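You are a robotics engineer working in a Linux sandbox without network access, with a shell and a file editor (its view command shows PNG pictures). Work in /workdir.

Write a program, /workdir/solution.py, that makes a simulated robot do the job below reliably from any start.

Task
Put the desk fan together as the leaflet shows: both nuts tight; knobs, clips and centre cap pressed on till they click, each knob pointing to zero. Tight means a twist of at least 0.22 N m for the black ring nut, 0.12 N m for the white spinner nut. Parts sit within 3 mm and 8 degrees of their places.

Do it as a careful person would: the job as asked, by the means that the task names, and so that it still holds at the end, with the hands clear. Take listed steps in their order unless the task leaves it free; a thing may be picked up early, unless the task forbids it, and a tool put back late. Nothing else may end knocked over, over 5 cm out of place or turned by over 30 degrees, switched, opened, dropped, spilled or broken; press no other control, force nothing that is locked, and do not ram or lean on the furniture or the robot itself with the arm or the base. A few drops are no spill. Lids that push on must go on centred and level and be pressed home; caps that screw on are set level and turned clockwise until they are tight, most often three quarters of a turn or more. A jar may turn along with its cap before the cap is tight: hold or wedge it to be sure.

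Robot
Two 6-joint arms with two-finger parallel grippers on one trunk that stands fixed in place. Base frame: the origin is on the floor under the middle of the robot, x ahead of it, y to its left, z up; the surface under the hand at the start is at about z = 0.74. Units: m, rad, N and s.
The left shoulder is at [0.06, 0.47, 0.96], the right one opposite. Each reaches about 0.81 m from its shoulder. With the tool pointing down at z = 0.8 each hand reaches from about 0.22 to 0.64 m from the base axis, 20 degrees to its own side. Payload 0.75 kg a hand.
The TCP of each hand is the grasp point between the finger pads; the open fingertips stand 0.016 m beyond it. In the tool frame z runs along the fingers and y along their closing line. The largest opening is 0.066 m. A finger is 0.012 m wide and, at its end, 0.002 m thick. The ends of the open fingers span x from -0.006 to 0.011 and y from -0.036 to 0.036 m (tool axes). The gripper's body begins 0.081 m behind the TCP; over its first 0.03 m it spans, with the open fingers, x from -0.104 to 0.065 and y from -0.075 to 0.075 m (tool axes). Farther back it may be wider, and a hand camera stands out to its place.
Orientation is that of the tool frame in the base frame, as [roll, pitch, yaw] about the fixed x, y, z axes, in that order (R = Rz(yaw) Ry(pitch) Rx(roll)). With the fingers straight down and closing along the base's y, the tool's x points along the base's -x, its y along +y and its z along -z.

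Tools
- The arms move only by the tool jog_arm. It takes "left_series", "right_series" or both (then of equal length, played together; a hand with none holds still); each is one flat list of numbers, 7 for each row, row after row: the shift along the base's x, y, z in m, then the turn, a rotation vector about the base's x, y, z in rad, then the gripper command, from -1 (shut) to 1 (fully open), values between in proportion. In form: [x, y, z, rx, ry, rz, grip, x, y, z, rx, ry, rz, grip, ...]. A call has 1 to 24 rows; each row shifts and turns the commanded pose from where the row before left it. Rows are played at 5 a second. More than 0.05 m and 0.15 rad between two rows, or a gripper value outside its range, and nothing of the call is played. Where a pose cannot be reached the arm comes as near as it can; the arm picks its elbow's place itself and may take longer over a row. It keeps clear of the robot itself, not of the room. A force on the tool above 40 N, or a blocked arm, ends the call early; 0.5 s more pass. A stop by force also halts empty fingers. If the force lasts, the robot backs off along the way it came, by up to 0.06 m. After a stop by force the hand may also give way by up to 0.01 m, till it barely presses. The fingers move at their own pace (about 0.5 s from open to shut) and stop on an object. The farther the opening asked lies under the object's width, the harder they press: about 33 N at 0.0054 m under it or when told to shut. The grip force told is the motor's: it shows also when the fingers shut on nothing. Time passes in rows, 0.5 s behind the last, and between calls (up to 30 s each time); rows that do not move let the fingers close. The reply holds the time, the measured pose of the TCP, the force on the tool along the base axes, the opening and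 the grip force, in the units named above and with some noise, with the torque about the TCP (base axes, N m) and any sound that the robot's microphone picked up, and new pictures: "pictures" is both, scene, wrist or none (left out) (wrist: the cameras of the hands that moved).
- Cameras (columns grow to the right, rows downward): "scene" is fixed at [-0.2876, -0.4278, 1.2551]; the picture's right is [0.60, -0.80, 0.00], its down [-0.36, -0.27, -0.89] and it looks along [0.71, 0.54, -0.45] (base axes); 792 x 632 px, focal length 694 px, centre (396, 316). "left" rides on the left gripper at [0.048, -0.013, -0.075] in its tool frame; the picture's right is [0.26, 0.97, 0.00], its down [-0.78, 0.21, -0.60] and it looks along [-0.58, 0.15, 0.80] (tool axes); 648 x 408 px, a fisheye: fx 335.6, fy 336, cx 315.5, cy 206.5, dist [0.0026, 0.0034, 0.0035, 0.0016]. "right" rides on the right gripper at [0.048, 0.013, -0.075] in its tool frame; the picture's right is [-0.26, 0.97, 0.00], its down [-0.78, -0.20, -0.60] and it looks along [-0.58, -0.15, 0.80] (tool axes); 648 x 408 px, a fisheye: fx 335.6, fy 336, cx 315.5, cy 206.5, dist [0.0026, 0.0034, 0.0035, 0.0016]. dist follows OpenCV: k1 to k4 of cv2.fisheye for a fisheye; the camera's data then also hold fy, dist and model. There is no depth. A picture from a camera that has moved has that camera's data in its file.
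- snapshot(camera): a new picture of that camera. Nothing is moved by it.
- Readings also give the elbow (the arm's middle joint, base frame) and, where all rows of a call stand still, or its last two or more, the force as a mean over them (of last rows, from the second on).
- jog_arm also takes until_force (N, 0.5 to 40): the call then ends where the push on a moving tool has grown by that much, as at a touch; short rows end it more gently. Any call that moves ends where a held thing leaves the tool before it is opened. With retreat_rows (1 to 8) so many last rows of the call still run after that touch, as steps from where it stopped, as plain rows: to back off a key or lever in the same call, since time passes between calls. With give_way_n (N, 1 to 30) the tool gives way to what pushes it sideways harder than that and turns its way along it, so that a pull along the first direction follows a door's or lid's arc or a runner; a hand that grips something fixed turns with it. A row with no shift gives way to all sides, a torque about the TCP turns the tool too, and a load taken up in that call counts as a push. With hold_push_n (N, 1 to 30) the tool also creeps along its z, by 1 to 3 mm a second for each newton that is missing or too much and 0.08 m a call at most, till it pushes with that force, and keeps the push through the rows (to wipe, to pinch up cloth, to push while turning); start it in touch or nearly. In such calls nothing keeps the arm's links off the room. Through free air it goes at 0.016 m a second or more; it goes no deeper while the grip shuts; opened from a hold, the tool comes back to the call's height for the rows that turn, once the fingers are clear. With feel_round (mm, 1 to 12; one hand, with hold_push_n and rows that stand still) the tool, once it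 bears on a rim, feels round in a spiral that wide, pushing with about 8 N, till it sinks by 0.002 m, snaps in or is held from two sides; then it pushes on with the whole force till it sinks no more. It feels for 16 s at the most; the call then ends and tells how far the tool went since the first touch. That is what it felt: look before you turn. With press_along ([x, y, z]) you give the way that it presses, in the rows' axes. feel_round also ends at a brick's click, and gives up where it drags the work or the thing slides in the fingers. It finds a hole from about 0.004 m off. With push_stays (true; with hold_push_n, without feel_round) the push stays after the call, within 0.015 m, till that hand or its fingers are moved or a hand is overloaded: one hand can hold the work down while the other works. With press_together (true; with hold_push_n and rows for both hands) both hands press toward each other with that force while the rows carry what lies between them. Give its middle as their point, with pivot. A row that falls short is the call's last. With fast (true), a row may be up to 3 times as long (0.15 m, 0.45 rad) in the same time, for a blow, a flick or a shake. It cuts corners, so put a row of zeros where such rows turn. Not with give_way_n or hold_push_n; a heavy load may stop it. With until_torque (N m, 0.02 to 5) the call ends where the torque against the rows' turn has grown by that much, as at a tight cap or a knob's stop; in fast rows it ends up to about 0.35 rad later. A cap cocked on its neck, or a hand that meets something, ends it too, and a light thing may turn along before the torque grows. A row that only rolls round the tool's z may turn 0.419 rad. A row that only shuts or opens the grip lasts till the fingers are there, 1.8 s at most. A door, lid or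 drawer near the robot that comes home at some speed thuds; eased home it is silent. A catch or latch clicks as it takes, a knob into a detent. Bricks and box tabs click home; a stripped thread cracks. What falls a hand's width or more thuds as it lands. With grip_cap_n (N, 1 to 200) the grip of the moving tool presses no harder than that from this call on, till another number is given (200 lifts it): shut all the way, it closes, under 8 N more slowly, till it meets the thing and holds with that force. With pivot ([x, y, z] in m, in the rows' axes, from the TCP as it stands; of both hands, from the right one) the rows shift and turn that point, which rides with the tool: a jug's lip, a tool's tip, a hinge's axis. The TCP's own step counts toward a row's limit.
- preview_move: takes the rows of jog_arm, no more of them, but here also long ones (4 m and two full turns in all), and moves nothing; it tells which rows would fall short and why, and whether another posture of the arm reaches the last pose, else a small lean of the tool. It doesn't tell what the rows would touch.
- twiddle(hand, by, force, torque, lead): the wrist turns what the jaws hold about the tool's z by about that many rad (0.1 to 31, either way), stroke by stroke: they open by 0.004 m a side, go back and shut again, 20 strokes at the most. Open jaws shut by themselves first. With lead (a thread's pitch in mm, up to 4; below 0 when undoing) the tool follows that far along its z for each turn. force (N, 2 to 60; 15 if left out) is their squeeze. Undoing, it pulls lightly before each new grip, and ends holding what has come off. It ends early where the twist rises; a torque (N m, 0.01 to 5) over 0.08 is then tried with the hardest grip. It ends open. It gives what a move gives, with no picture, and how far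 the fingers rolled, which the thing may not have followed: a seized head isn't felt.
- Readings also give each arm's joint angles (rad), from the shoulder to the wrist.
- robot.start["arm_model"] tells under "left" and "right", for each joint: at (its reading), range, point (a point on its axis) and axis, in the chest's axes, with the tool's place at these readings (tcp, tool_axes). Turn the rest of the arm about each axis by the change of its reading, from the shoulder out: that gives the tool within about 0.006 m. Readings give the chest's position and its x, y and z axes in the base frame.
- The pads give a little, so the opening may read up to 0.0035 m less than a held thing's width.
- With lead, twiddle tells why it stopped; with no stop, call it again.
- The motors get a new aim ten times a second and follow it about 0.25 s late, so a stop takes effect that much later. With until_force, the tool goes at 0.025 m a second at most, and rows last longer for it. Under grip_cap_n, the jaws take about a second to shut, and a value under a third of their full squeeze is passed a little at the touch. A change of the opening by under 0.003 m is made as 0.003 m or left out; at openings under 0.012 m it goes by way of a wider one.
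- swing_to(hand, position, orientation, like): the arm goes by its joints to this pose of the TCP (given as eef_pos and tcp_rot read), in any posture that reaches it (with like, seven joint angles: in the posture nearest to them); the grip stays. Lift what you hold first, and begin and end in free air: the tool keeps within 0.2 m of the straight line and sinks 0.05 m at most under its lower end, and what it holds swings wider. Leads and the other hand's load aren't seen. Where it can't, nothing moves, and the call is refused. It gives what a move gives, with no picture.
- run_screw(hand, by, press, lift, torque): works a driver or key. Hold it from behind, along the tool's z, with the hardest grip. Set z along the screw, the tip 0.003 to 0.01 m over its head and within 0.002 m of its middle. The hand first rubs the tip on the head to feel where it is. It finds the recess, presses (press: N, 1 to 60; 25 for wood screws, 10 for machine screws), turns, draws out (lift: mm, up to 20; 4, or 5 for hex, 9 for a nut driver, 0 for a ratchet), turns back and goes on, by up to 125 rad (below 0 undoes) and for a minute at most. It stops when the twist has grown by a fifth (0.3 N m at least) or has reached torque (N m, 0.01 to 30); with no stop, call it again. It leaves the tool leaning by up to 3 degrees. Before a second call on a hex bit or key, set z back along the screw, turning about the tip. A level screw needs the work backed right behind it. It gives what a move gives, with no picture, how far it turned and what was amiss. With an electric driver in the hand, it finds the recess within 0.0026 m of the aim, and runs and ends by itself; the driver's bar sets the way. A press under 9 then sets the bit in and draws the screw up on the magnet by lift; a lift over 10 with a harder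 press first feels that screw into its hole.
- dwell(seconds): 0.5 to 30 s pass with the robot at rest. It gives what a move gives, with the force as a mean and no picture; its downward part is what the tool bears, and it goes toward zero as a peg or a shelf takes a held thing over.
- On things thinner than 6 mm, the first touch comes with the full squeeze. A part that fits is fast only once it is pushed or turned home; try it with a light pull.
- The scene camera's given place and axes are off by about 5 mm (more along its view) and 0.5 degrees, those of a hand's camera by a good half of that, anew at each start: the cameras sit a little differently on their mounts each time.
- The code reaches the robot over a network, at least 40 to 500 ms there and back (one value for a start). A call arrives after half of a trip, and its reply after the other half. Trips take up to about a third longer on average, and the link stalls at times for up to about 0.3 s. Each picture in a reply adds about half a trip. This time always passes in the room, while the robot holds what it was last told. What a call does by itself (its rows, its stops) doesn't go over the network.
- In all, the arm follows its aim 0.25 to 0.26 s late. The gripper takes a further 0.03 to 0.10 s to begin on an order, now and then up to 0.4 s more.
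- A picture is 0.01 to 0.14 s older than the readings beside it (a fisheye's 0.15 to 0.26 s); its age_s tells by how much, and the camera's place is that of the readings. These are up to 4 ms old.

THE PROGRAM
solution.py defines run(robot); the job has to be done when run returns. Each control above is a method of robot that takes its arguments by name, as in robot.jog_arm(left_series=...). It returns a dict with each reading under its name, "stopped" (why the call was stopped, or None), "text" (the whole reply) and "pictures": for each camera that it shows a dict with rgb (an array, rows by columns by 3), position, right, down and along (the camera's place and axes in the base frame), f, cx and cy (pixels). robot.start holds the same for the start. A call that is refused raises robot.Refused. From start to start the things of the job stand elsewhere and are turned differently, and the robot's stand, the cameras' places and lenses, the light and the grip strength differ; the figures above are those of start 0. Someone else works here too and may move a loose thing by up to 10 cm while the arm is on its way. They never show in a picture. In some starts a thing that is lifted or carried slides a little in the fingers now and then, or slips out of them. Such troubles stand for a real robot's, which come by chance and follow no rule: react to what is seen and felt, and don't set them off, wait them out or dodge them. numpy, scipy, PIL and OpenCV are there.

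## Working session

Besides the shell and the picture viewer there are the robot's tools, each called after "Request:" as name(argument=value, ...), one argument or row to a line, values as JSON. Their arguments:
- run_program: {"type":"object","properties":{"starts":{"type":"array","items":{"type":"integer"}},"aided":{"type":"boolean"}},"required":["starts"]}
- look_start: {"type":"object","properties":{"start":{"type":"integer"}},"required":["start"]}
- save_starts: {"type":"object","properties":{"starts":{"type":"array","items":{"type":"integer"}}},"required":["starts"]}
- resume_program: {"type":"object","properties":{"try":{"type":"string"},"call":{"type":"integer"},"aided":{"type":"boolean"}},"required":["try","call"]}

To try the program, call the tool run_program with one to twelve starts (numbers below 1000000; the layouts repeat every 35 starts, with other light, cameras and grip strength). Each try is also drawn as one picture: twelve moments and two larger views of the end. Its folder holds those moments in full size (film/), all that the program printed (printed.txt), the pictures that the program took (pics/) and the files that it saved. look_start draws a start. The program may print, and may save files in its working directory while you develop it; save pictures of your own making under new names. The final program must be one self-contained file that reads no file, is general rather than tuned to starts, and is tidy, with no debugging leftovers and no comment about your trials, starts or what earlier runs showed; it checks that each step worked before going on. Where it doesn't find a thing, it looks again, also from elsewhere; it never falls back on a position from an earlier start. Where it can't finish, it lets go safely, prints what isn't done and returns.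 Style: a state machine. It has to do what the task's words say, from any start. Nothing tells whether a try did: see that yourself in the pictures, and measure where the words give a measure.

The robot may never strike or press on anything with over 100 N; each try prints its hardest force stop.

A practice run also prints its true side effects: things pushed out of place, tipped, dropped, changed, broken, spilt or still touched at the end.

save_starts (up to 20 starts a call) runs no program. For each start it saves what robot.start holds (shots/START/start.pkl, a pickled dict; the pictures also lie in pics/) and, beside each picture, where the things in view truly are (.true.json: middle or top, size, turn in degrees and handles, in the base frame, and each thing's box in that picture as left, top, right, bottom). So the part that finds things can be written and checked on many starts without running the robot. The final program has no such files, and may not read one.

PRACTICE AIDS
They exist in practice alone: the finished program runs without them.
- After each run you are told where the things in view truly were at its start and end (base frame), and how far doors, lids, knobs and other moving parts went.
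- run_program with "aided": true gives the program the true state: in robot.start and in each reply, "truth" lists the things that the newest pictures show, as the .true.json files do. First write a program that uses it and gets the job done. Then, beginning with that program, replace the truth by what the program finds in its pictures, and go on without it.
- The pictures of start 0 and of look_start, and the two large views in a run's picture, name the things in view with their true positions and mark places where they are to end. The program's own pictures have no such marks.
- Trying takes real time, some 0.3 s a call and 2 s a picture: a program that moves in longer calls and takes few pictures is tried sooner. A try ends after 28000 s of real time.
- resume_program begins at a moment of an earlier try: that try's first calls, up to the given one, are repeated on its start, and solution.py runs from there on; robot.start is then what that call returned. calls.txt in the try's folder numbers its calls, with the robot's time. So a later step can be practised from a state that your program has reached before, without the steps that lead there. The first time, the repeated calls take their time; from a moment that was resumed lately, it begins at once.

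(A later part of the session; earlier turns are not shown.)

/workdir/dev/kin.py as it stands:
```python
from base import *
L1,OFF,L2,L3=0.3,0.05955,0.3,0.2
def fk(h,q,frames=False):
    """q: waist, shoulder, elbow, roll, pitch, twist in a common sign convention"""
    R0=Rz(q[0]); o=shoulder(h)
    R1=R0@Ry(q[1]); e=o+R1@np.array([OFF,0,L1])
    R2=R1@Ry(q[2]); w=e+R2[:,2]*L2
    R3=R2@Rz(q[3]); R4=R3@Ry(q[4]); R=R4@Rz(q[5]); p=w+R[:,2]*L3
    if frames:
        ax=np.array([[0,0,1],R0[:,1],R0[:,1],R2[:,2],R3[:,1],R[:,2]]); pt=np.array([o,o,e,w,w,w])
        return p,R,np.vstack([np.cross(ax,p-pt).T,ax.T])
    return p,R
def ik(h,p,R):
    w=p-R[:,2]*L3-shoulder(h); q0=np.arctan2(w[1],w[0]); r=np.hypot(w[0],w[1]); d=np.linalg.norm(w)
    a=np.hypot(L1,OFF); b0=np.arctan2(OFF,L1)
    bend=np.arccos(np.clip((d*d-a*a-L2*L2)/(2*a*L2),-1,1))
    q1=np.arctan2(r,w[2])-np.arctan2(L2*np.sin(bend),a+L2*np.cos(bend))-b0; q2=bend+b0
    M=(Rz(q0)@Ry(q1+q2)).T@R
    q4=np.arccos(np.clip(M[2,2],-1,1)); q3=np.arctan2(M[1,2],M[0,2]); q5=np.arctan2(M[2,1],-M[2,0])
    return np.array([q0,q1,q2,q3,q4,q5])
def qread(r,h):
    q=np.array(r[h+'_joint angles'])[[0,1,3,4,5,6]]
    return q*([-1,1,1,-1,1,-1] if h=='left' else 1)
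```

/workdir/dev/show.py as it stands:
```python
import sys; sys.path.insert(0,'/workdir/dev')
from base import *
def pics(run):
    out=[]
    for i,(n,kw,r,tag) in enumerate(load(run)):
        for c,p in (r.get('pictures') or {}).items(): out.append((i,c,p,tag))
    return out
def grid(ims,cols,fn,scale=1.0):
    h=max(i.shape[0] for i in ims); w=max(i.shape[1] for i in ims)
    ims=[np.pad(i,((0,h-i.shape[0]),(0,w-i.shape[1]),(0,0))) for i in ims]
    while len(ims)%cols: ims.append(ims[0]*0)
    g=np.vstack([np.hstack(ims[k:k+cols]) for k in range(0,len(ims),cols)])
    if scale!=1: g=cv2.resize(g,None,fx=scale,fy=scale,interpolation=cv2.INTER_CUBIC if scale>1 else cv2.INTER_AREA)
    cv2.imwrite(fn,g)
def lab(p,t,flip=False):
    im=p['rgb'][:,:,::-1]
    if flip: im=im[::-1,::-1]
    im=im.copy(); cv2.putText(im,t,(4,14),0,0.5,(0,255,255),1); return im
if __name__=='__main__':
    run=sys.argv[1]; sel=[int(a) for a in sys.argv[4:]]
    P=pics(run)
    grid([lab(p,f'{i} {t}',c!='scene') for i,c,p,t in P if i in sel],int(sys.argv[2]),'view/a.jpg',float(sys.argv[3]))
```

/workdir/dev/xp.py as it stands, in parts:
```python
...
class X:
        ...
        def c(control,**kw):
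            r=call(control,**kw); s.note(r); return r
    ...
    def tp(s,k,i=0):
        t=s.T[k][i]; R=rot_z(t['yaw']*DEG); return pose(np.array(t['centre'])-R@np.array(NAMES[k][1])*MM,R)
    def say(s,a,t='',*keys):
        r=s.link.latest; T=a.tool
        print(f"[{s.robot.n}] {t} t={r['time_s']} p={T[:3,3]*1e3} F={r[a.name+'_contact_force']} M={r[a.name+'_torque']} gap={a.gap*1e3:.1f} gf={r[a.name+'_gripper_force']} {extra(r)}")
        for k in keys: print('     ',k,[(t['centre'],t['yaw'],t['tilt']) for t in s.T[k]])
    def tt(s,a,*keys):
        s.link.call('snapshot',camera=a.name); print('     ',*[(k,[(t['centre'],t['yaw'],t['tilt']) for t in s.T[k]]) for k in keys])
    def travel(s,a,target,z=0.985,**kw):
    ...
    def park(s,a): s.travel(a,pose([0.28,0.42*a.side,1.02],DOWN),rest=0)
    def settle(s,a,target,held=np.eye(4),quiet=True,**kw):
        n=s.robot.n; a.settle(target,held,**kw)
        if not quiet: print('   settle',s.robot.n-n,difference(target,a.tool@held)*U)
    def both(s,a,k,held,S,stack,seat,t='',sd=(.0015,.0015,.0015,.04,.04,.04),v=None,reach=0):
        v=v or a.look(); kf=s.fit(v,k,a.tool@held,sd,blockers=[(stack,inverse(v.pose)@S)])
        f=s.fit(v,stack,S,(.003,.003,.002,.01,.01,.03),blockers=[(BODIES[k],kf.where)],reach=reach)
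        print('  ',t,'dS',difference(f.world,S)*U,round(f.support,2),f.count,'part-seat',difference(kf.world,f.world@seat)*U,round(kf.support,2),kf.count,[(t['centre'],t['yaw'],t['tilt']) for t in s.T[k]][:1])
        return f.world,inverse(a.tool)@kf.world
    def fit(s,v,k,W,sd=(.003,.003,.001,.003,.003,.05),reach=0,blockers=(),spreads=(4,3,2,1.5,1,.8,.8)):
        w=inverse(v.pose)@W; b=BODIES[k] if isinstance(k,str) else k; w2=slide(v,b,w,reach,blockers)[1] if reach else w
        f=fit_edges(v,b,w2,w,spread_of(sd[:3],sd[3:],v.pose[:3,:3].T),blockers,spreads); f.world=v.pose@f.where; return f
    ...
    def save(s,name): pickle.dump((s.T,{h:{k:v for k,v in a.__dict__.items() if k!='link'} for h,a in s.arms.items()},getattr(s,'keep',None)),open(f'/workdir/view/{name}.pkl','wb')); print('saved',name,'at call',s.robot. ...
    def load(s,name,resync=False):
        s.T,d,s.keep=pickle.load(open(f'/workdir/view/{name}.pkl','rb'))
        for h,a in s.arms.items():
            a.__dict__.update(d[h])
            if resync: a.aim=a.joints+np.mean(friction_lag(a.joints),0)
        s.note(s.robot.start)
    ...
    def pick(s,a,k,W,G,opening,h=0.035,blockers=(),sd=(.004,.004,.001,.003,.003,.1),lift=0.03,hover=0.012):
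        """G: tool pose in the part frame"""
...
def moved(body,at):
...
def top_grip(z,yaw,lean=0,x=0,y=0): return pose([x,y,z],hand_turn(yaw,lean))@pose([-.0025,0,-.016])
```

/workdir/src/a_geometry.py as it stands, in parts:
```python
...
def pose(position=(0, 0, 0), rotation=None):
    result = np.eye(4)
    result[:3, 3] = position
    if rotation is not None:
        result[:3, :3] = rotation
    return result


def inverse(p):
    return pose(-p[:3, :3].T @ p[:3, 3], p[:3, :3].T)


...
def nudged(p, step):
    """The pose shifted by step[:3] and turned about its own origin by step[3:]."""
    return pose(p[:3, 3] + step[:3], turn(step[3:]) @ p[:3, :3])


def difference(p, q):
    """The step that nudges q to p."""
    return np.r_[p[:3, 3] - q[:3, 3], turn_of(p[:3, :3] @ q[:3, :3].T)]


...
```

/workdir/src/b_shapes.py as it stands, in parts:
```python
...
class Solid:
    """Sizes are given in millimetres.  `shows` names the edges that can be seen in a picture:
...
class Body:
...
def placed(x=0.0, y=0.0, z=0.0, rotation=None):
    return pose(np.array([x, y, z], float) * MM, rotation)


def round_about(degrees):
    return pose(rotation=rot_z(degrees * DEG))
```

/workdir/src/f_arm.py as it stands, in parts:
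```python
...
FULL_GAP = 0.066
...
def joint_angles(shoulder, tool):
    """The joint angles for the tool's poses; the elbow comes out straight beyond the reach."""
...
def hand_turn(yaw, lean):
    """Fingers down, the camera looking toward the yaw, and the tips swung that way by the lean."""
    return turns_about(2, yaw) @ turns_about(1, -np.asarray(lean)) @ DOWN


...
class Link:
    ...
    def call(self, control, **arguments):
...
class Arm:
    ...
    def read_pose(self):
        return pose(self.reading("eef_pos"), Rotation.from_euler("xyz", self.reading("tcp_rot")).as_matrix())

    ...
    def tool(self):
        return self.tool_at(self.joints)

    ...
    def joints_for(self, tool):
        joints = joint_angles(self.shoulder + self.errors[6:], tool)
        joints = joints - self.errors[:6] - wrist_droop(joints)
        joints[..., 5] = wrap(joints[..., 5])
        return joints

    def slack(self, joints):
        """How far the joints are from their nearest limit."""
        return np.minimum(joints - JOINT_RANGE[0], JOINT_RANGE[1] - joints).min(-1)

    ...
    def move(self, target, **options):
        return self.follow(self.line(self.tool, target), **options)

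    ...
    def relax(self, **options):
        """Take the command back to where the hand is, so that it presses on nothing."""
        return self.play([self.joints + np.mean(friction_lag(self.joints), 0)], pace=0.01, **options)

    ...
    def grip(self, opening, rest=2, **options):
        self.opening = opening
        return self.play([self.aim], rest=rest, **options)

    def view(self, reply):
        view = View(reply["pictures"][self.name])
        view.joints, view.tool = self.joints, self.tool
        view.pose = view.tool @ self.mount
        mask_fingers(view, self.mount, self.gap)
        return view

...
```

View /workdir/start0/pics/000_scene.png

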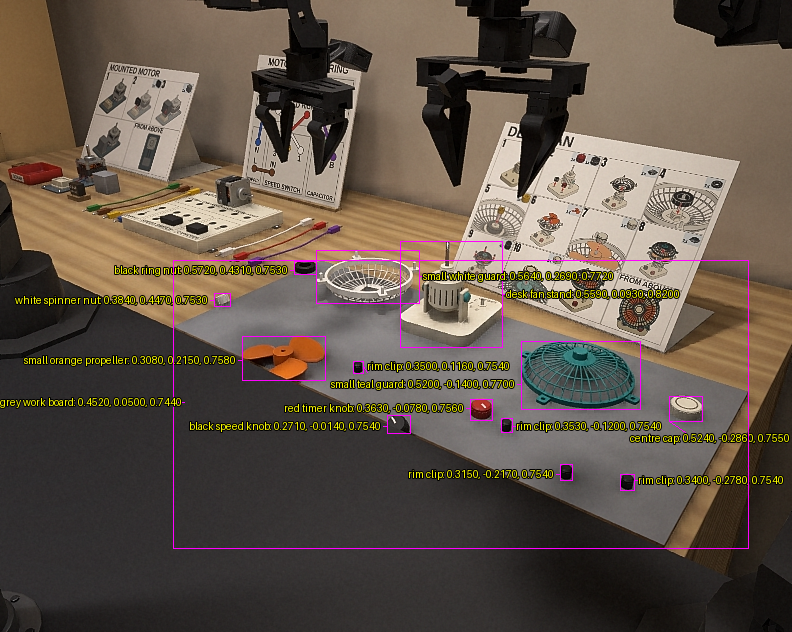

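```bash
cd /workdir && ls runs runs/024* runs/024*/* | head -80; cat runs/024*/printed.txt; cat dev/lay.py dev/data.py dev/zoom.py; ls view
```

```text
runs/024_start24/calls.txt
runs/024_start24/film.png
runs/024_start24/printed.txt
runs/024_start24/rec.pkl
runs/024_start24/solution.py

runs:
002_start1
004_start13
005_start16
005_start2
006_start15
006_start16
007_start14
007_start24
007_start28
007_start7
008_start14
008_start7
009_start18
009_start24
010_start18
010_start24
011_start24
012_start24
013_start24
014_start24
015_start24
016_start24
017_start24
018_start24
019_start24
020_start24
021_start24
022_start24
023_start24
024_start24

runs/024_start24:
calls.txt
film
film.png
pics
printed.txt
rec.pkl
solution.py

runs/024_start24/film:
00_736s.png
01_777s.png
02_777s.png
03_819s.png
04_864s.png
05_864s.png
06_910s.png
07_910s.png
08_917s.png
09_967s.png
10_967s.png
11_981s.png

runs/024_start24/pics:
545_left.json
545_left.png
547_scene.json
547_scene.png
548_right.json
548_right.png
557_right.json
557_right.png
558_right.json
558_right.png
559_right.json
559_right.png
560_right.json
560_right.png
568_right.json
568_right.png
577_right.json
577_right.png
[(0.13, 10, np.float64(45.0), 3), (0.13, 10, np.float64(135.0), 2), (0.13, 10, np.float64(315.0), 0)]
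  refit teal guard [-0.85  0.36  0.44  0.01  0.15 -0.23] 0.76 140
   settle 7 [-2.31  0.84  0.22 -0.06  0.28 -0.04]
   settle 0 [-0.41  0.27  0.5  -0.23 -0.13  0.46]
[12] shut t=938.6 p=[ 477.66 -244.06  799.3 ] F=[2.1, 0.1, 4.1] M=[-0.03, 0.25, -0.04] gap=19.4 gf=4.1 
  inhand [ 0.57 -0.04  2.78 -0.27 -1.48 -0.16] 0.49 113 held [ 9.33  0.2  53.22]
      ('teal guard', [([0.479, -0.245, 0.796], -5.0, 0)])
   high dS [ 0.74  0.98  0.76 -0.29  0.17  0.04] 0.6 164 part-seat [-2.81  0.21 41.57 -0.54  0.28  0.46] 0.75 112 [([0.361, 0.027, 0.936], 9.0, 1)]
   settle 7 [ 0.39  0.32  1.75  0.22 -0.22  0.1 ]
   low dS [ 0.56 -0.12  0.23 -0.01 -0.05 -1.93] 0.5 119 part-seat [-0.6   0.49 14.2   0.79 -0.16  1.91] 0.76 113 [([0.363, 0.027, 0.909], 8.0, 1)]
   settle 7 [ 1.01  0.5  -0.66  0.06 -0.25 -0.38]
   low dS [-1.05 -0.31 -0.59  0.16  0.15 -2.33] 0.53 129 part-seat [-0.06 -0.05 16.35 -0.09  0.21  2.8 ] 0.76 114 [([0.363, 0.027, 0.911], 7.0, 0)]
saved t1 at call 31
[32] down t=970.3 p=[364.84  28.65 939.69] F=[9.3, 14.1, 3.2] M=[-0.17, 0.19, 0.01] gap=19.4 gf=3.7 
[ 0.2   0.46 12.81  0.35 -0.33  0.26]
   in dS [ 0.84  0.7   0.6  -0.03 -0.08 -1.75] 0.5 113 part-seat [-0.86 -0.38 12.29  0.14  0.08  2.55] 0.74 112 [([0.363, 0.027, 0.907], 5.0, 0)]
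[34] down t=974.9 p=[365.95  31.29 936.29] F=[2.3, 3.8, 14.0] M=[-0.23, 0.34, 0.03] gap=19.8 gf=2.5 
[ 0.84  3.06  8.89  0.96 -0.58  0.29]
   down dS [-1.09 -0.57  0.02  0.32 -0.17 -0.55] 0.39 105 part-seat [ 1.7   4.12 10.58  0.56  0.52  1.26] 0.43 110 [([0.364, 0.029, 0.907], 4.0, 0)]
[37] open t=978.4 p=[365.44  30.88 934.41] F=[-3.0, -5.4, -3.4] M=[0.17, -0.14, 0.04] gap=35.7 gf=0.0 
      teal guard [([0.36, 0.034, 0.901], 4.0, 6)]
[38] up t=980.3 p=[365.65  30.84 964.71] F=[-5.0, -8.2, -1.4] M=[0.05, -0.03, 0.01] gap=35.7 gf=0.0 
      teal guard [([0.36, 0.034, 0.901], 4.0, 6)]
      white guard [([0.364, 0.027, 0.86], 98.0, 0)]
saved t2 at call 38
import json,glob,pickle,numpy as np
def things(s):
    d={}
    for c in ['scene','left','right']:
        for t in json.load(open(f'shots/{s}/pics/000_{c}.true.json'))['things']:
            d[(t['name'],tuple(t['centre']))]=t
    return list(d.values())
if __name__=='__main__':
  names={}
  for s in range(35):
    for t in things(s): names.setdefault(t['name'],[]).append((s,t))
  for n,l in names.items():
    print('==',n,len(l))
    if n=='rim clip':
        for s in range(35):
            print(s,[ (t['centre'],t['tilt']) for q,t in l if q==s])
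    else:
        for s,t in l: print(s,t['centre'],t['size'],t['yaw'],t['tilt'],t['foot_top_z'])
from geo import *
from d_fingers import *
import kin
def given_mount(r,h): return inverse(pose(pos(r,h),rot(r,h)))@View(r['pictures'][h]).pose
def views_of(run,mount_tag='fingers'):
    R=load(run); M={}; out=[]
    for i,(n,kw,r,t) in enumerate(R):
        for h,p in (r.get('pictures') or {}).items():
            if h=='scene' or i==0 or h+'_eef_pos' not in r: continue
            v=View(p)
            if h not in M:
                if t!=mount_tag: continue
                M[h],sup=fit_mount(v,given_mount(r,h),r[h+'_finger_gap'])
                if sup<0.8: print(run,h,'mount',M[h][:3,3]*1e3,sup)
            v.h=h; v.i=i; v.tag=t; v.r=r; v.q=kin.qread(r,h); v.mount=M[h]; v.tool=pose(pos(r,h),rot(r,h)); v.pose=v.tool@M[h]; v.run=run
            mask_fingers(v,M[h],r[h+'_finger_gap']); out.append(v)
    return out
def true_pose(t,centre):
    """pose from a truth entry; centre = box centre in the body's frame (mm)"""
    R=rot_z(t['yaw']*DEG); return pose(np.array(t['centre'])-R@np.array(centre)*MM,R)
if __name__=='__main__':
    ims=[]
    for s in(7,14,28,24):
        t=time.time(); V=views_of(f'runs/007_start{s}'); print(time.time()-t)
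        for h in SIDE:
            vs=[v for v in V if v.h==h]; print(s,h,vs[0].mount[:3,3]*1e3)
            if s==14:
              for v in vs[0:6:2]:
                im=(255*(v.rgb[:,:,::-1]/255.)**.6).astype(np.uint8); im[~v.free,2]//=2; im[~v.free,1]+=30; ims.append(im[::-1,::-1])
    grid(ims,3,'view/a.jpg',0.8)
import sys; sys.path.insert(0,'/workdir/dev')
from show import *
def zoom(p,x0,y0,w,h,s,flip=True,gamma=1.0):
    im=p['rgb'][:,:,::-1]
    if flip: im=im[::-1,::-1]
    im=im[y0:y0+h,x0:x0+w]
    if gamma!=1: im=(255*(im/255.)**gamma).astype(np.uint8)
    im=cv2.resize(im,None,fx=s,fy=s,interpolation=cv2.INTER_CUBIC)
    for x in range((x0+19)//20*20,x0+w,20):
        X=int((x-x0+.5)*s); cv2.line(im,(X,0),(X,6),(0,255,255)); cv2.putText(im,str(x),(X-10,17),0,0.35,(0,255,255))
    for y in range((y0+19)//20*20,y0+h,20):
        Y=int((y-y0+.5)*s); cv2.line(im,(0,Y),(6,Y),(0,255,255)); cv2.putText(im,str(y),(7,Y+4),0,0.35,(0,255,255))
    return im
a.jpg
a.png
b.jpg
cal18.pkl
cal24.pkl
grid0.jpg
grid1.jpg
grid2.jpg
k1.pkl
lay.txt
n1.pkl
n2.pkl
n3.pkl
n4.pkl
obs.pkl
p1.pkl
p2.pkl
poses.pkl
pp.pkl
r1.pkl
r13.png
r2.pkl
r3.pkl
r4.pkl
r7.png
s1.pkl
s2.pkl
t1.pkl
t2.pkl
teal.jpg
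w1.pkl
w2.pkl
white.jpg
```

```bash
cd /workdir && python3 - <<'E'
import sys; sys.path.insert(0,'dev')
from show import *
P=pics('runs/024_start24')
print([(i,c) for i,c,p,t in P])
ims=[lab(p,f'{i}',c!='scene') for i,c,p,t in P if i in (15,23,31,37)]
grid(ims,2,'view/a.jpg',1.3)
E
```

```text
[(0, 'left'), (2, 'scene'), (3, 'right'), (12, 'right'), (13, 'right'), (14, 'right'), (15, 'right'), (23, 'right'), (31, 'right'), (33, 'right'), (35, 'right'), (37, 'right'), (38, 'right')]
```

View /workdir/view/a.jpg

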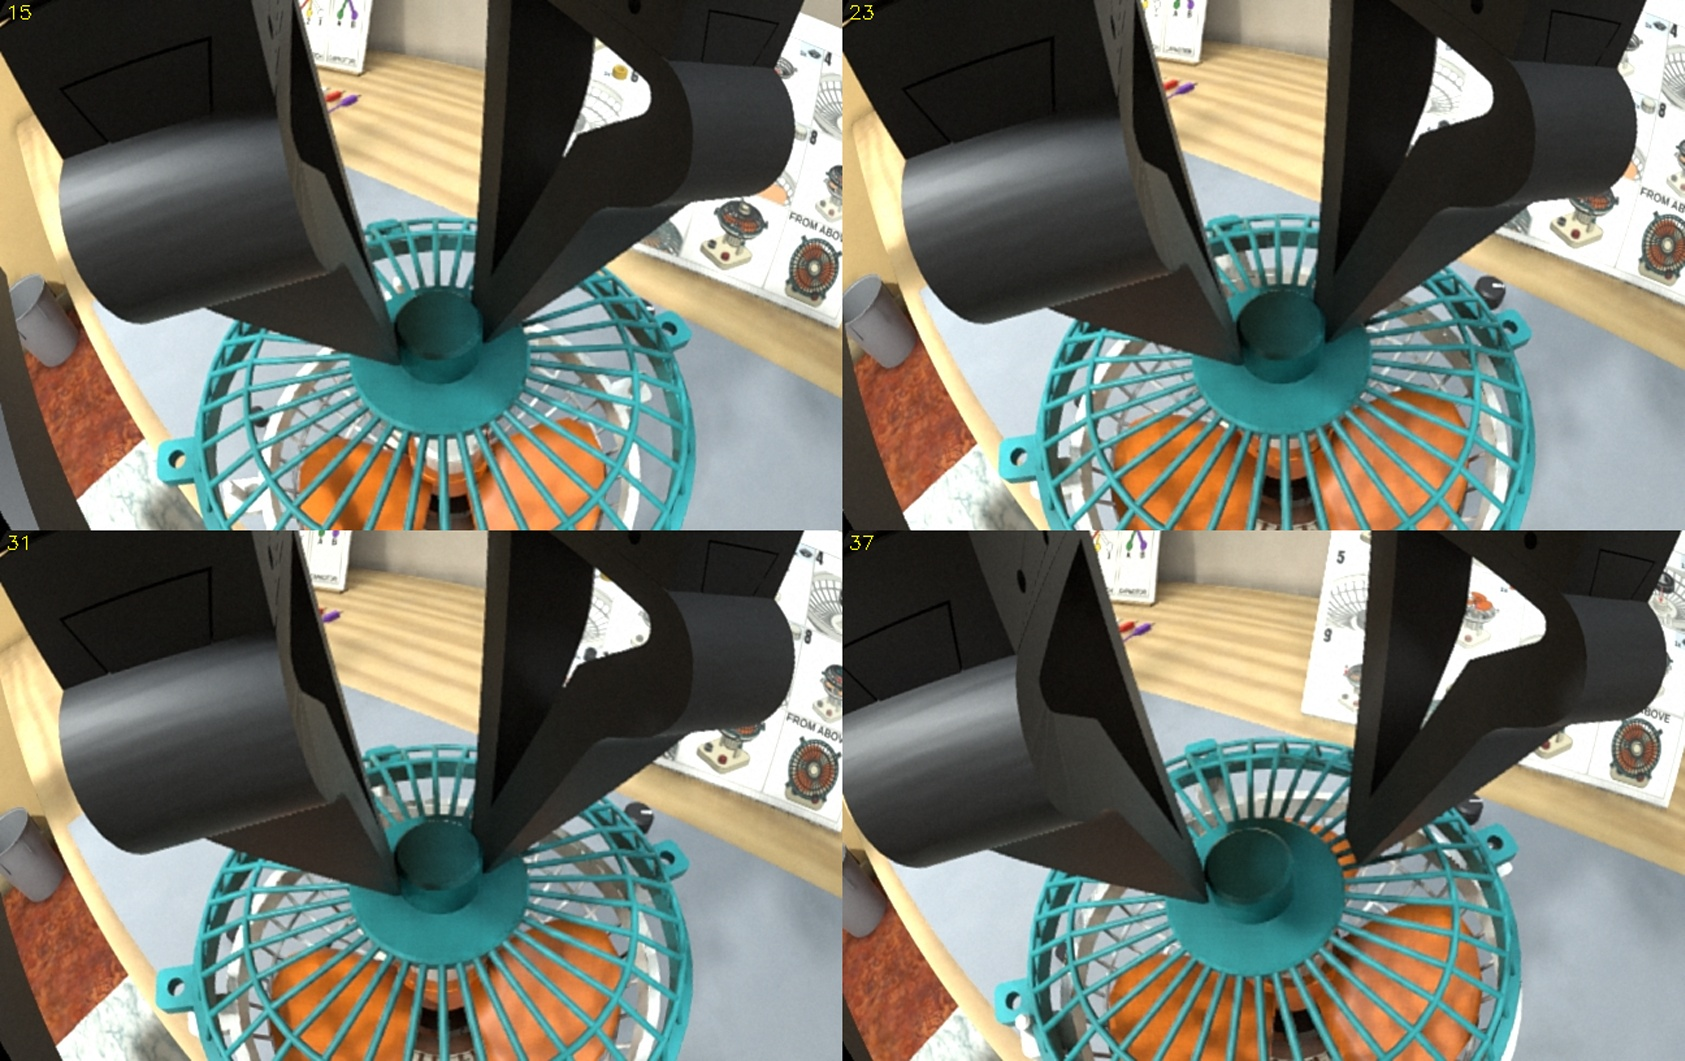

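```bash
cd /workdir && cat > solution.py <<'E'
import sys; sys.path.insert(0,'/workdir/dev')
from xp import *
def run(robot):
    x=X(robot); x.load('n4'); x.arms['left'].opening=FULL_GAP; x.park(x.arms['left']); a=x.arms['right']; a.grip(FULL_GAP,grip_cap_n=200); x.link.call('snapshot',camera='scene')
    S=x.tp('white guard'); S[2,3]=0.748+.0878; k='teal guard'; W=x.tp(k); W[2,3]=0.748; C=[]
    st=BODIES['white guard']+moved(Body([Solid(62,(4,16),shows='')]),placed(0,0,26))
    for ang in (45+np.arange(4)*90)*DEG:
        for lean in(0,10,20):
            G=top_grip(0.0355,ang,lean*DEG)
            for j in range(4):
                seat=placed(0,0,36.5)@round_about(90*j)
                C.append((min(.15,*(a.slack(a.joints_for(P@G)) for P in(W,pose([0,0,.06])@W,S@seat,pose([0,0,.04])@S@seat)))-lean*.002,lean,ang/DEG,j,G,seat))
    C.sort(key=lambda c:-c[0]); print([c[:4] for c in C[:3]]); _,_,_,_,G,seat=C[0]
    T=lambda h:pose([0,0,h])@S@seat; sd=(.001,.001,.001,.02,.02,.02)
    for h in(0.04,0.015,0.015):
        v=a.view(x.travel(a,T(h)@G,z=0.95,look=True)); f=x.fit(v,st,S,(.003,.003,.002,.01,.01,.03),reach=15); print('rehearse',difference(f.world,S)*U,f.support,f.count,np.sqrt(np.diag(f.covariance))*U); S=f.world
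    held=x.pick(a,k,W,G,0.036); x.tt(a,k)
    v=a.view(x.travel(a,T(0.035)@inverse(held),z=0.97,look=True)); _,held=x.both(a,k,held,S,st,seat,'high',v=v,sd=sd)
    x.settle(a,T(0.016),held,height=.002,tolerance=.001,lever=.08,quiet=False); _,held=x.both(a,k,held,S,st,seat,'low',sd=sd)
    x.settle(a,T(0.015),held,height=.0015,tolerance=.0004,lever=.08,quiet=False)
    x.keep=(S,held,seat); x.save('t1')
    a.move(T(0.007)@inverse(held),free=False,rest=2,pace=0.002); x.say(a,'down'); print(difference(a.tool@held,T(0))*U); _,held=x.both(a,k,held,S,st,seat,'in',sd=sd)
    a.move(T(-0.001)@inverse(held),free=False,rest=2,pace=0.002); x.say(a,'down'); print(difference(a.tool@held,T(0))*U); _,held=x.both(a,k,held,S,st,seat,'down',sd=sd)
    a.relax(); a.grip(0.036,look=True); x.say(a,'open',k); a.move(pose([0,0,0.03])@a.tool,rest=2,look=True); x.say(a,'up',k,'white guard'); x.keep=(S,held,seat); x.save('t2')
E
tail -3 runs/023_start24/calls.txt
```

```text
473 910.0 s jog_arm
474 910.3 s snapshot
475 912.3 s jog_arm
```

Request:
resume_program(
  try="runs/023_start24",
  call=475,
  aided=true,
)

```text
start 24: the program ran to its end; ended at 984 s after 39 calls; force stops 0; side effects: none; picture: runs/025_start24/film.png
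truly, at the start (base frame, m): desk fan stand middle [0.477, 0.057, 0.82], turned -90.0 degrees; small white guard middle [0.554, 0.227, 0.772], turned 176.0 degrees; hub spacer middle [0.297, 0.185, 0.752], turned -97.0 degrees; small orange propeller middle [0.341, 0.354, 0.758], turned 61.0 degrees; small teal guard middle [0.478, -0.245, 0.77], turned -6.0 degrees; black speed knob middle [0.59, -0.01, 0.756], turned -152.0 degrees; red timer knob middle [0.332, -0.313, 0.756], turned -63.0 degrees; black ring nut middle [0.563, 0.362, 0.753], turned -2.0 degrees; white spinner nut middle [0.472, 0.455, 0.752], turned 17.0 degrees; rim clip middle [0.298, -0.093, 0.754], turned 169.0 degrees; rim clip middle [0.333, 0.179, 0.754], turned -149.0 degrees; rim clip middle [0.342, -0.105, 0.754], turned -62.0 degrees; rim clip middle [0.298, -0.162, 0.754], turned -155.0 degrees; centre cap middle [0.329, -0.252, 0.755], turned 24.0 degrees; grey work board middle [0.444, 0.057, 0.744], turned -90.0 degrees
truly, at the end (base frame, m): desk fan stand middle [0.342, 0.025, 0.82], turned -84.0 degrees; small white guard middle [0.364, 0.027, 0.86], turned 98.0 degrees; small orange propeller middle [0.368, 0.03, 0.872], turned 38.0 degrees; small teal guard middle [0.364, 0.029, 0.907], turned 5.0 degrees; black speed knob middle [0.59, -0.01, 0.756], turned -152.0 degrees; red timer knob middle [0.301, -0.012, 0.777], turned -82.0 degrees; black ring nut middle [0.364, 0.027, 0.846], turned -35.0 degrees; white spinner nut middle [0.364, 0.027, 0.89], turned -9.0 degrees; rim clip middle [0.298, -0.094, 0.754], turned 169.0 degrees; rim clip middle [0.333, 0.179, 0.754], turned -149.0 degrees; rim clip middle [0.342, -0.105, 0.754], turned -62.0 degrees; rim clip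 middle [0.298, -0.163, 0.754], turned -155.0 degrees; centre cap middle [0.329, -0.252, 0.755], turned 24.0 degrees; grey work board middle [0.445, 0.057, 0.744], turned -90.0 degrees; purple plug middle [0.543, 0.541, 0.746], turned 90.0 degrees; red plug middle [0.543, 0.583, 0.746], turned 90.0 degrees
[(0.13, 10, np.float64(45.0), 3), (0.13, 10, np.float64(135.0), 2), (0.13, 10, np.float64(315.0), 0)]
rehearse [ 0.88  0.65  0.57 -0.37  0.28  0.06] 0.7899924508014557 226 [0.07 0.08 0.18 0.18 0.29 0.14]
rehearse [-0.78  0.22  0.25 -0.    0.08 -0.06] 0.8547615477206728 217 [0.07 0.06 0.13 0.14 0.25 0.1 ]
rehearse [ 0.32  0.36 -0.23 -0.12 -0.07 -0.03] 0.7652970465513236 215 [0.07 0.08 0.14 0.15 0.26 0.11]
  refit teal guard [-1.06  0.25  0.02 -0.04  0.11 -0.28] 0.74 139
   settle 5 [-0.16 -0.43  0.91 -0.45  0.54  0.17]
   settle 0 [-0.16 -0.37  0.28  0.   -0.11 -0.35]
[14] shut t=943.8 p=[ 478.66 -244.28  799.79] F=[-0.4, -1.1, 3.2] M=[0.07, 0.36, 0.08] gap=18.6 gf=30.5 
  inhand [ 0.52  0.4  -0.17 -0.61  0.55 -0.18] 0.7 112 held [ 9.42  0.16 50.46]
      ('teal guard', [([0.479, -0.246, 0.799], -6.0, 0)])
   high dS [ 0.01 -0.17 -0.08 -0.07 -0.12 -0.09] 0.6 149 part-seat [-1.31 -0.24 45.51  0.9  -0.74  0.03] 0.46 108 [([0.362, 0.027, 0.939], 4.0, 1)]
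   settle 7 [ 1.42  0.36  0.1  -0.13 -0.25 -0.07]
   low dS [ 0.02 -0.45  0.62 -0.23 -0.19 -0.16] 0.5 122 part-seat [-1.13  0.46 15.08  0.86  0.27 -0.16] 0.44 111 [([0.363, 0.028, 0.91], 5.0, 0)]
   settle 7 [ 0.66 -1.54  1.41 -0.43 -0.11 -0.12]
saved t1 at call 32
[33] down t=974.6 p=[364.95  31.12 938.1 ] F=[5.3, 8.3, 14.5] M=[-0.01, 0.51, 0.16] gap=18.2 gf=31.7 
[ 0.26  2.39 12.65  0.71 -0.35  0.09]
   in dS [ 0.43 -0.08  0.47 -0.17  0.01  0.33] 0.46 114 part-seat [-0.26  2.12 12.12  0.64  0.07 -0.67] 0.44 112 [([0.364, 0.03, 0.907], 5.0, 0)]
[35] down t=978.3 p=[365.47  31.91 938.22] F=[2.6, 4.6, 16.2] M=[-0.01, 0.5, 0.09] gap=18.2 gf=31.0 
[ 1.47  3.74 12.71  1.33 -0.75 -0.13]
   down dS [-0.1  -0.26  0.34 -0.06  0.12  1.31] 0.46 110 part-seat [ 0.9   3.3  12.45  0.39  0.06 -1.77] 0.45 112 [([0.364, 0.03, 0.907], 5.0, 0)]
[38] open t=981.7 p=[365.77  31.32 938.93] F=[1.0, 0.8, 0.1] M=[-0.16, 0.09, -0.01] gap=36.5 gf=0.2 
      teal guard [([0.364, 0.029, 0.907], 5.0, 0)]
[39] up t=983.7 p=[365.99  31.87 969.42] F=[-7.7, -13.9, -4.5] M=[0.2, -0.1, 0.02] gap=36.5 gf=0.1 
      teal guard [([0.364, 0.029, 0.907], 5.0, 0)]
      white guard [([0.364, 0.027, 0.86], 98.0, 0)]
saved t2 at call 39
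```

```bash
cd /workdir && cat dev/trace.py; python3 - <<'E'
import sys; sys.path.insert(0,'dev')
from xp import *
R=load('runs/025_start24')
sh=np.array([0.06,-0.47,0.96])
np.set_printoptions(precision=1,suppress=True,linewidth=200)
prev=None
for i,(n,kw,r,t) in enumerate(R):
    if 'right_eef_pos' not in r: continue
    P=pose(r['right_eef_pos'],Rotation.from_euler('xyz',r['right_tcp_rot']).as_matrix()); q=joint_angles(sh,P)
    if n=='jog_arm' and 'right_series' in kw and prev is not None and i>=6:
        rows=np.array(kw['right_series']).reshape(-1,7); Q=prev[0].copy()
        for row in rows: Q=nudged(Q,row[:6])
        dq=joint_angles(sh,Q)-prev[1]
        if np.abs(dq).max()<0.1: print(i,len(rows),'cmd',dq*1e3,'got',(q-prev[1])*1e3,'  dp cmd',rows[:,:3].sum(0)*1e3,'got',(P-prev[0])[:3,3]*1e3, round(r['time_s']-prev[2],1))
    prev=(P,q,r['time_s'])
print(q)
print(R[30][2]['text'])
E
```

```text
from xp import *
def trace(run,h,lo,hi):
    R=load(run); sh=np.array([0.06,0.47*(1 if h=='left' else -1),0.96]); r=R[0][2]
    rp=lambda r:pose(r[h+'_eef_pos'],Rotation.from_euler('xyz',r[h+'_tcp_rot']).as_matrix())
    C=linkage(sh,joint_angles(sh,rp(r))+np.mean(friction_lag(joint_angles(sh,rp(r))),0))[0]; q0=joint_angles(sh,rp(r)); c0=joint_angles(sh,C); j0=np.array(r[h+'_joint angles'])
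    for i,(n,kw,r,t) in enumerate(R):
        if h+'_series' not in kw: continue
        rows=np.reshape(kw[h+'_series'],(-1,7))
        for row in rows: C=nudged(C,row[:6])
        q=joint_angles(sh,rp(r)); c=joint_angles(sh,C); j=np.array(r[h+'_joint angles'])
        f=lambda v:' '.join(f'{x:4.0f}' for x in v*1e3)
        if lo<=i<=hi: print(f'{i:3} {len(rows):2} dc',f(c-c0),'| dq',f(q-q0),'| dj',f((j-j0)[[0,1,3,4,5,6]]),'| e',f(c-q))
        q0,c0,j0=q,c,j
if __name__=='__main__': trace(sys.argv[1],sys.argv[2],int(sys.argv[3]),int(sys.argv[4]))
6 6 cmd [  5.9  38.8 -13.1  -6.6   8.    5.5] got [ 4.3  4.4 -3.4 -4.3  4.6  6.2]   dp cmd [ -1.8   1.1 -18.6] got [-1.6  0.6 -1.6] 2.1
8 5 cmd [  6.4  45.6  18.    2.  -60.5   0.3] got [  3.   42.8  28.8   2.8 -71.6  -1.4]   dp cmd [ -2.3   2.1 -24.5] got [ -2.8   0.  -25.7] 2.1
9 3 cmd [-0.  -0.   0.  -0.  -9.4  0. ] got [-0.   0.7  2.5 -0.1 -0.1 -2. ]   dp cmd [1.7 0.8 0.4] got [-0.9 -0.5 -1. ] 1.4
10 3 cmd [-0.1 -0.1  0.   1.5 -8.   4.9] got [-0.4  1.4 -2.1  8.2 -6.4 -5.6]   dp cmd [1.4 0.8 0.4] got [1.3 1.6 0.2] 1.4
11 3 cmd [ 0.   0.  -0.  -8.1  0.9  3. ] got [  0.8  -0.5   2.4 -13.5  -2.5   8.1]   dp cmd [ 0.3 -1.  -0.1] got [ 0.3 -1.4 -0.4] 1.4
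12 3 cmd [-0.  -0.   0.   7.5 -3.7 -0.2] got [-0.5  0.2 -0.8  9.7 -3.4  0.9]   dp cmd [0.2 1.2 0.2] got [0.4 1.3 0.3] 1.4
13 3 cmd [  0.1  27.9 -13.5  -6.8  -9.4  -4.5] got [ 0.  29.5 -8.8  0.  -6.6 -9.5]   dp cmd [ 2.8  0.5 -9.3] got [  0.1   0.  -11.4] 1.3
14 4 cmd [0. 0. 0. 0. 0. 0.] got [ 1.3 -0.  -0.4 -8.5 -7.7  4.9]   dp cmd [0. 0. 0.] got [1.7 0.3 0.4] 1.8
15 5 cmd [ -0.  -86.8 -15.2 -10.6  75.1  10.4] got [ -0.7 -57.6 -15.5  -6.6  79.8   6.2]   dp cmd [ 3.1  0.6 42.8] got [-0.9 -1.3 28.7] 2.0
18 6 cmd [ -7.2  54.6  38.7  11.6 -52.   -6.6] got [ -5.   44.1  25.2   4.6 -47.8  -5.5]   dp cmd [  2.8   0.9 -43.1] got [  3.9   2.8 -32.5] 2.3
19 4 cmd [ -0.  -40.7   8.7   0.8  -1.8   5.6] got [-0.7  1.  -2.9  1.6  6.6  5.9]   dp cmd [-0.6 -0.7 21. ] got [-0.3 -0.7  0.1] 1.5
20 3 cmd [ 4.4 -7.2  9.  -0.4 -4.7 -6.7] got [ 0.2 -3.7  5.7  1.5 -2.3 -3. ]   dp cmd [-2.5  0.7  1.4] got [-0.7 -0.3  0.3] 1.4
21 3 cmd [ 0.  -5.3  5.9 -6.1 -3.4 -0.4] got [-0.1 -5.2  7.  -2.6 -5.4 -4.5]   dp cmd [ 0.8 -0.9  1.3] got [ 0.4 -0.5  0.9] 1.4
22 3 cmd [-0.1 -0.   0.   9.8 -0.   4.4] got [-0.  -7.1 11.6  1.  -4.6 -0.1]   dp cmd [-1.6  0.9 -0. ] got [-0.8 -1.   0.4] 1.4
23 3 cmd [-0.  -0.1 -0.1  1.6 -7.9  1. ] got [ 0.1 -3.6  3.9  6.8 -8.4 -0.5]   dp cmd [0.5 1.5 0.4] got [-0.7  1.5  1.1] 1.4
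24 3 cmd [ 0.   0.1  0.1 -8.   5.7  1.8] got [ 0.7  0.5 -2.  -1.4  7.8  2. ]   dp cmd [ 0.8 -1.8 -0.3] got [-0.7 -0.9  0.1] 1.4
26 3 cmd [  0.2  -0.   -0.1  -3.7  -5.2 -10.2] got [-0.2 -1.5 -1.5 -4.8 -0.3 -3.2]   dp cmd [1.1 0.6 0.3] got [ 1.1 -0.2  1.4] 1.9
27 4 cmd [  0.   42.9 -32.3  -0.1  28.8  -0.8] got [ 0.8  2.7  1.1 -5.5  2.1  2. ]   dp cmd [ -0.1  -0.2 -15.3] got [ 0.2 -0.9 -2. ] 1.6
28 3 cmd [  0.   -0.1  -0.1   4.8 -18.8  -1.7] got [ -0.5   5.1  -7.9   8.  -10.5  -5.3]   dp cmd [1.  3.7 0.8] got [0.7 3.7 0.1] 1.4
29 3 cmd [ 0.   0.1  0.1 -6.6 16.2  0.1] got [ 0.3  3.4 -5.2 -6.8 16.9 -0.2]   dp cmd [-0.5 -3.4 -0.7] got [-0.2 -2.6 -0.9] 1.4
30 3 cmd [-0.  -0.   0.   7.6 -0.   4.9] got [-0.3  0.4 -1.6  6.5  4.3  0.3]   dp cmd [-1.3  0.7 -0. ] got [-1.2  0.1  0.1] 1.3
31 3 cmd [ 0.  -0.  -0.  -6.6 -2.4  0.2] got [ 0.5  1.4 -1.3 -7.3 -1.1 -0. ]   dp cmd [ 1.4 -0.2  0.1] got [ 1.2 -0.2 -0.3] 1.5
32 3 cmd [-0.   0.   0.   7.5  0.  -0.2] got [-0.   1.   0.1  9.8 -4.6 -1. ]   dp cmd [-1.3  0.7 -0. ] got [-1.2  1.7 -0.5] 1.3
33 9 cmd [  0.    9.8  21.9  -9.2 -16.5   2.3] got [  1.3  -4.7  12.8  -4.7 -16.5   2.4]   dp cmd [  0.8  -2.2 -12.5] got [ 0.5  0.6 -0.9] 2.7
35 12 cmd [ -0.   -6.5  39.3  -3.4 -40.5  -9.8] got [  1.5 -16.2  31.7  -4.8 -36.1  -1. ]   dp cmd [ 0.5 -0.3 -7.9] got [0.5 0.8 0.2] 3.7
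37 3 cmd [  2.  -31.6 -21.6   2.8   6.    6. ] got [-0.3 -0.3 -1.6 -1.   7.1 -1.1]   dp cmd [ 0.2  3.7 25.9] got [-0.2 -1.1  0.4] 1.8
38 3 cmd [0. 0. 0. 0. 0. 0.] got [-0.1 -1.5  2.4 -0.8 -5.9  0.1]   dp cmd [0. 0. 0.] got [0.5 0.5 0.3] 1.6
[ 1.   0.7  0.8 -0.   1.4  0.1]
time_s: 969.1
left_eef_pos: [0.2746, 0.418, 1.0231]
left_tcp_rot: [-3.126, -0.011, -3.094]
left_contact_force: [0.9, 0.3, 0.1]
left_torque: [-0.01, 0.0, -0.05]
left_finger_gap: 0.0661
left_gripper_force: 0.1
left_joint angles: [0.222, -0.449, 0.0, 2.129, 0.017, 1.466, 0.267]
left_elbow: [-0.0139, 0.4871, 1.2561]
right_eef_pos: [0.3619, 0.0319, 0.9411]
right_tcp_rot: [3.136, 0.195, -2.252]
right_contact_force: [-0.7, -2.3, 0.4]
right_torque: [-0.19, 0.06, 0.03]
right_finger_gap: 0.0182
right_gripper_force: 31.1
right_joint angles: [1.037, 0.747, 0.0, 0.833, -0.024, 1.37, 0.148]
right_elbow: [0.1859, -0.257, 1.1401]
right joints allow a turn about the tool's z of: [2.793, -3.142]
chest position: [-0.0001, 0.0001, 0.96]
chest axes: [[1.0, 0.0, 0.0], [0.0, 1.0, 0.0], [0.0, 0.0, 1.0]]
stops so far: 1, the hardest at 50 N
```

```bash
cd /workdir && cat > solution.py <<'E'
import sys; sys.path.insert(0,'/workdir/dev')
from xp import *
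def run(robot):
    x=X(robot); a=x.arms['right']; x.park(x.arms['left'])
    x.travel(a,pose([0.36,-0.1,0.96],hand_turn(0.8,0.1)))
    q0=a.joints; P0=a.read_pose(); Z=[0,0,0,0,0,0,1]
    def series(name,f,n=8):
        Q=[];t=x.link.latest['time_s']
        for i in range(n): f(i); Q.append(np.r_[(a.joints-q0)*1e3,(a.read_pose()-P0)[:3,3]*1e3])
        Q=np.array(Q); print(name,round((x.link.latest['time_s']-t)/n,2),'sd',Q.std(0).round(1),'q4',Q[:,4].round(0))
    j=lambda rows,**k:(lambda i:x.link.call('jog_arm',right_series=rows,**k))
    series('1 row',j(Z)); series('6 rows',j(Z*6)); series('dwell',lambda i:x.link.call('dwell',seconds=1),5)
    series('left only',lambda i:x.link.call('jog_arm',left_series=Z*2),5)
    series('pivot',j(Z*2,pivot=[0,0,0.2])); series('fast',j(Z*2,fast=True)); series('until',j(Z*2,until_force=20))
    series('giveway',j(Z*2,give_way_n=30))
    series('tiny',lambda i:x.link.call('jog_arm',right_series=[0,0,1e-5,0,0,0,1]*2))
    series('swing',lambda i:x.link.call('swing_to',hand='right',position=[float(v) for v in P0[:3,3]],orientation=[float(v) for v in Rotation.from_matrix(P0[:3,:3]).as_euler('xyz')]))
    series('1 row',j(Z))
E
```

```text
(no output)
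```

Request:
run_program(
  starts=[24,3],
  aided=true,
)

```text
start 24: the program ran to its end; ended at 108 s after 84 calls; force stops 0; side effects: none; picture: runs/026_start24/film.png
truly, at the start (base frame, m): desk fan stand middle [0.477, 0.057, 0.82], turned -90.0 degrees; small white guard middle [0.554, 0.227, 0.772], turned 176.0 degrees; hub spacer middle [0.297, 0.185, 0.752], turned -97.0 degrees; small orange propeller middle [0.341, 0.354, 0.758], turned 61.0 degrees; small teal guard middle [0.478, -0.245, 0.77], turned -6.0 degrees; black speed knob middle [0.59, -0.01, 0.756], turned -152.0 degrees; red timer knob middle [0.332, -0.313, 0.756], turned -63.0 degrees; black ring nut middle [0.563, 0.362, 0.753], turned -2.0 degrees; white spinner nut middle [0.472, 0.455, 0.752], turned 17.0 degrees; rim clip middle [0.298, -0.093, 0.754], turned 169.0 degrees; rim clip middle [0.333, 0.179, 0.754], turned -149.0 degrees; rim clip middle [0.342, -0.105, 0.754], turned -62.0 degrees; rim clip middle [0.298, -0.162, 0.754], turned -155.0 degrees; centre cap middle [0.329, -0.252, 0.755], turned 24.0 degrees; grey work board middle [0.444, 0.057, 0.744], turned -90.0 degrees
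truly, at the end (base frame, m): desk fan stand middle [0.477, 0.057, 0.82], turned -90.0 degrees; small white guard middle [0.554, 0.227, 0.772], turned 176.0 degrees; hub spacer middle [0.297, 0.185, 0.752], turned -97.0 degrees; small orange propeller middle [0.341, 0.354, 0.758], turned 61.0 degrees; small teal guard middle [0.478, -0.245, 0.77], turned -6.0 degrees; black speed knob middle [0.59, -0.01, 0.756], turned -152.0 degrees; red timer knob middle [0.332, -0.313, 0.756], turned -63.0 degrees; black ring nut middle [0.563, 0.362, 0.753], turned -2.0 degrees; white spinner nut middle [0.472, 0.455, 0.752], turned 17.0 degrees; rim clip middle [0.298, -0.093, 0.754], turned 169.0 degrees; rim clip middle [0.333, 0.179, 0.754], turned -149.0 degrees; rim clip middle [0.342, -0.105, 0.754], turned -62.0 degrees; rim clip middle [0.298, -0.162, 0.754], turned -155.0 degrees; centre cap middle [0.329, -0.252, 0.755], turned 24.0 degrees; grey work board middle [0.444, 0.057, 0.744], turned -90.0 degrees; purple plug middle [0.543, 0.541, 0.746], turned 90.0 degrees
1 row 1.0 sd [0.2 0.8 0.9 0.1 0.8 0.2 0.1 0.1 0.6] q4 [ 2.  0. -0.  1.  1. -0. -1.  1.]
6 rows 2.01 sd [0.1 0.7 0.8 0.1 0.8 0.1 0.1 0.1 0.5] q4 [-0. -1. -0. -1. -2. -2. -0. -1.]
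dwell 1.8 sd [0.1 0.3 0.2 0.  0.4 0.1 0.  0.  0.2] q4 [-1. -2. -2. -2. -2.]
left only 1.18 sd [0.1 0.6 0.8 0.1 1.1 0.1 0.  0.  0.1] q4 [-2. -3. -0. -0. -0.]
pivot 1.17 sd [0.1 0.  0.6 0.  0.6 0.1 0.  0.  0.2] q4 [-0. -1. -1. -1. -1. -2. -2. -2.]
fast 1.2 sd [0.  0.1 0.2 0.  0.2 0.  0.  0.  0.1] q4 [-2. -2. -3. -3. -3. -3. -3. -3.]
until 1.17 sd [0.1 0.6 0.8 0.1 1.2 0.1 0.  0.  0.1] q4 [-3. -3. -3. -3. -3. -1. -1. -1.]
giveway 1.19 sd [0.1 0.1 0.2 0.  0.1 0.1 0.  0.  0. ] q4 [-1. -1. -1. -1. -1. -1. -1. -1.]
tiny 1.19 sd [0.  0.  0.1 0.  0.1 0.  0.  0.  0. ] q4 [-1. -1. -1. -1. -1. -1. -1. -1.]
swing 1.0 sd [0.2 0.3 1.  0.4 0.6 1.  0.1 0.1 0.2] q4 [-2. -2. -1. -1. -2. -2. -2. -3.]
1 row 1.0 sd [0.2 0.1 0.3 0.  0.2 0.2 0.1 0.  0.1] q4 [-0. -0. -0. -1. -1. -0. -1. -1.]

start 3: the program ran to its end; ended at 117 s after 84 calls; force stops 0; side effects: none; picture: runs/026_start3/film.png
truly, at the start (base frame, m): desk fan stand middle [0.483, -0.045, 0.82], turned -89.0 degrees; small white guard middle [0.528, 0.179, 0.772], turned -95.0 degrees; hub spacer middle [0.57, 0.073, 0.752], turned 139.0 degrees; small orange propeller middle [0.341, 0.325, 0.758], turned 91.0 degrees; small teal guard middle [0.512, -0.241, 0.77], turned 71.0 degrees; black speed knob middle [0.332, -0.126, 0.756], turned -89.0 degrees; red timer knob middle [0.606, -0.097, 0.756], turned 147.0 degrees; black ring nut middle [0.557, 0.351, 0.752], turned 141.0 degrees; white spinner nut middle [0.337, 0.062, 0.755], turned -9.0 degrees; rim clip middle [0.484, -0.445, 0.746], turned -95.0 degrees; rim clip middle [0.378, -0.097, 0.754], turned -82.0 degrees; rim clip middle [0.348, -0.401, 0.754], turned -53.0 degrees; rim clip middle [0.388, -0.251, 0.754], turned 28.0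 degrees; centre cap middle [0.533, -0.39, 0.755], turned -10.0 degrees; grey work board middle [0.45, -0.046, 0.744], turned -89.0 degrees
truly, at the end (base frame, m): desk fan stand middle [0.483, -0.045, 0.82], turned -89.0 degrees; small white guard middle [0.528, 0.179, 0.772], turned -95.0 degrees; hub spacer middle [0.57, 0.073, 0.752], turned 139.0 degrees; small orange propeller middle [0.341, 0.325, 0.758], turned 91.0 degrees; small teal guard middle [0.512, -0.241, 0.77], turned 71.0 degrees; black speed knob middle [0.332, -0.126, 0.756], turned -89.0 degrees; red timer knob middle [0.606, -0.097, 0.756], turned 147.0 degrees; black ring nut middle [0.557, 0.351, 0.752], turned 141.0 degrees; white spinner nut middle [0.337, 0.062, 0.755], turned -9.0 degrees; rim clip middle [0.484, -0.445, 0.746], turned -95.0 degrees; rim clip middle [0.378, -0.097, 0.754], turned -82.0 degrees; rim clip middle [0.348, -0.401, 0.754], turned -53.0 degrees; rim clip middle [0.388, -0.251, 0.754], turned 28.0 degrees; centre cap middle [0.533, -0.39, 0.755], turned -10.0 degrees; grey work board middle [0.45, -0.046, 0.744], turned -89.0 degrees; purple plug middle [0.543, 0.441, 0.746], turned 90.0 degrees
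1 row 1.11 sd [0.1 0.7 1.2 0.1 0.8 0.5 0.1 0.1 0.5] q4 [-1. -1. -2. -3. -4. -2. -2. -2.]
6 rows 2.08 sd [0.2 0.4 1.5 0.1 1.2 0.3 0.2 0.1 0.5] q4 [-1. -2. -3. -4. -2. -3. -3. -5.]
dwell 1.88 sd [0.1 0.8 0.9 0.1 1.1 0.1 0.  0.  0.1] q4 [-5. -6. -3. -3. -4.]
left only 1.28 sd [0.1 0.  0.1 0.  0.2 0.1 0.  0.  0. ] q4 [-4. -4. -4. -4. -4.]
pivot 1.29 sd [0.4 0.2 0.3 1.  0.2 0.7 0.  0.  0.1] q4 [-5. -5. -5. -5. -5. -5. -5. -5.]
fast 1.3 sd [0.1 0.4 0.5 0.1 0.8 0.1 0.1 0.1 0.2] q4 [-5. -5. -3. -3. -3. -3. -4. -4.]
until 1.29 sd [0.1 0.2 0.4 0.  0.5 0.1 0.  0.  0.2] q4 [-4. -4. -4. -5. -5. -5. -6. -6.]
giveway 1.34 sd [0.1 0.1 0.2 0.  0.2 0.1 0.  0.  0. ] q4 [-6. -6. -6. -6. -6. -6. -6. -6.]
tiny 1.26 sd [0.1 0.1 0.2 0.  0.2 0.1 0.  0.  0. ] q4 [-6. -6. -6. -6. -6. -6. -6. -6.]
swing 1.1 sd [0.1 0.9 1.3 0.  1.3 0.9 0.1 0.  0.1] q4 [ 0.  0.  0.  0. -0.  3.  3.  3.]
1 row 1.09 sd [0.1 0.6 0.9 0.1 0.9 0.1 0.1 0.  0.1] q4 [3. 3. 2. 2. 2. 3. 3. 5.]
```

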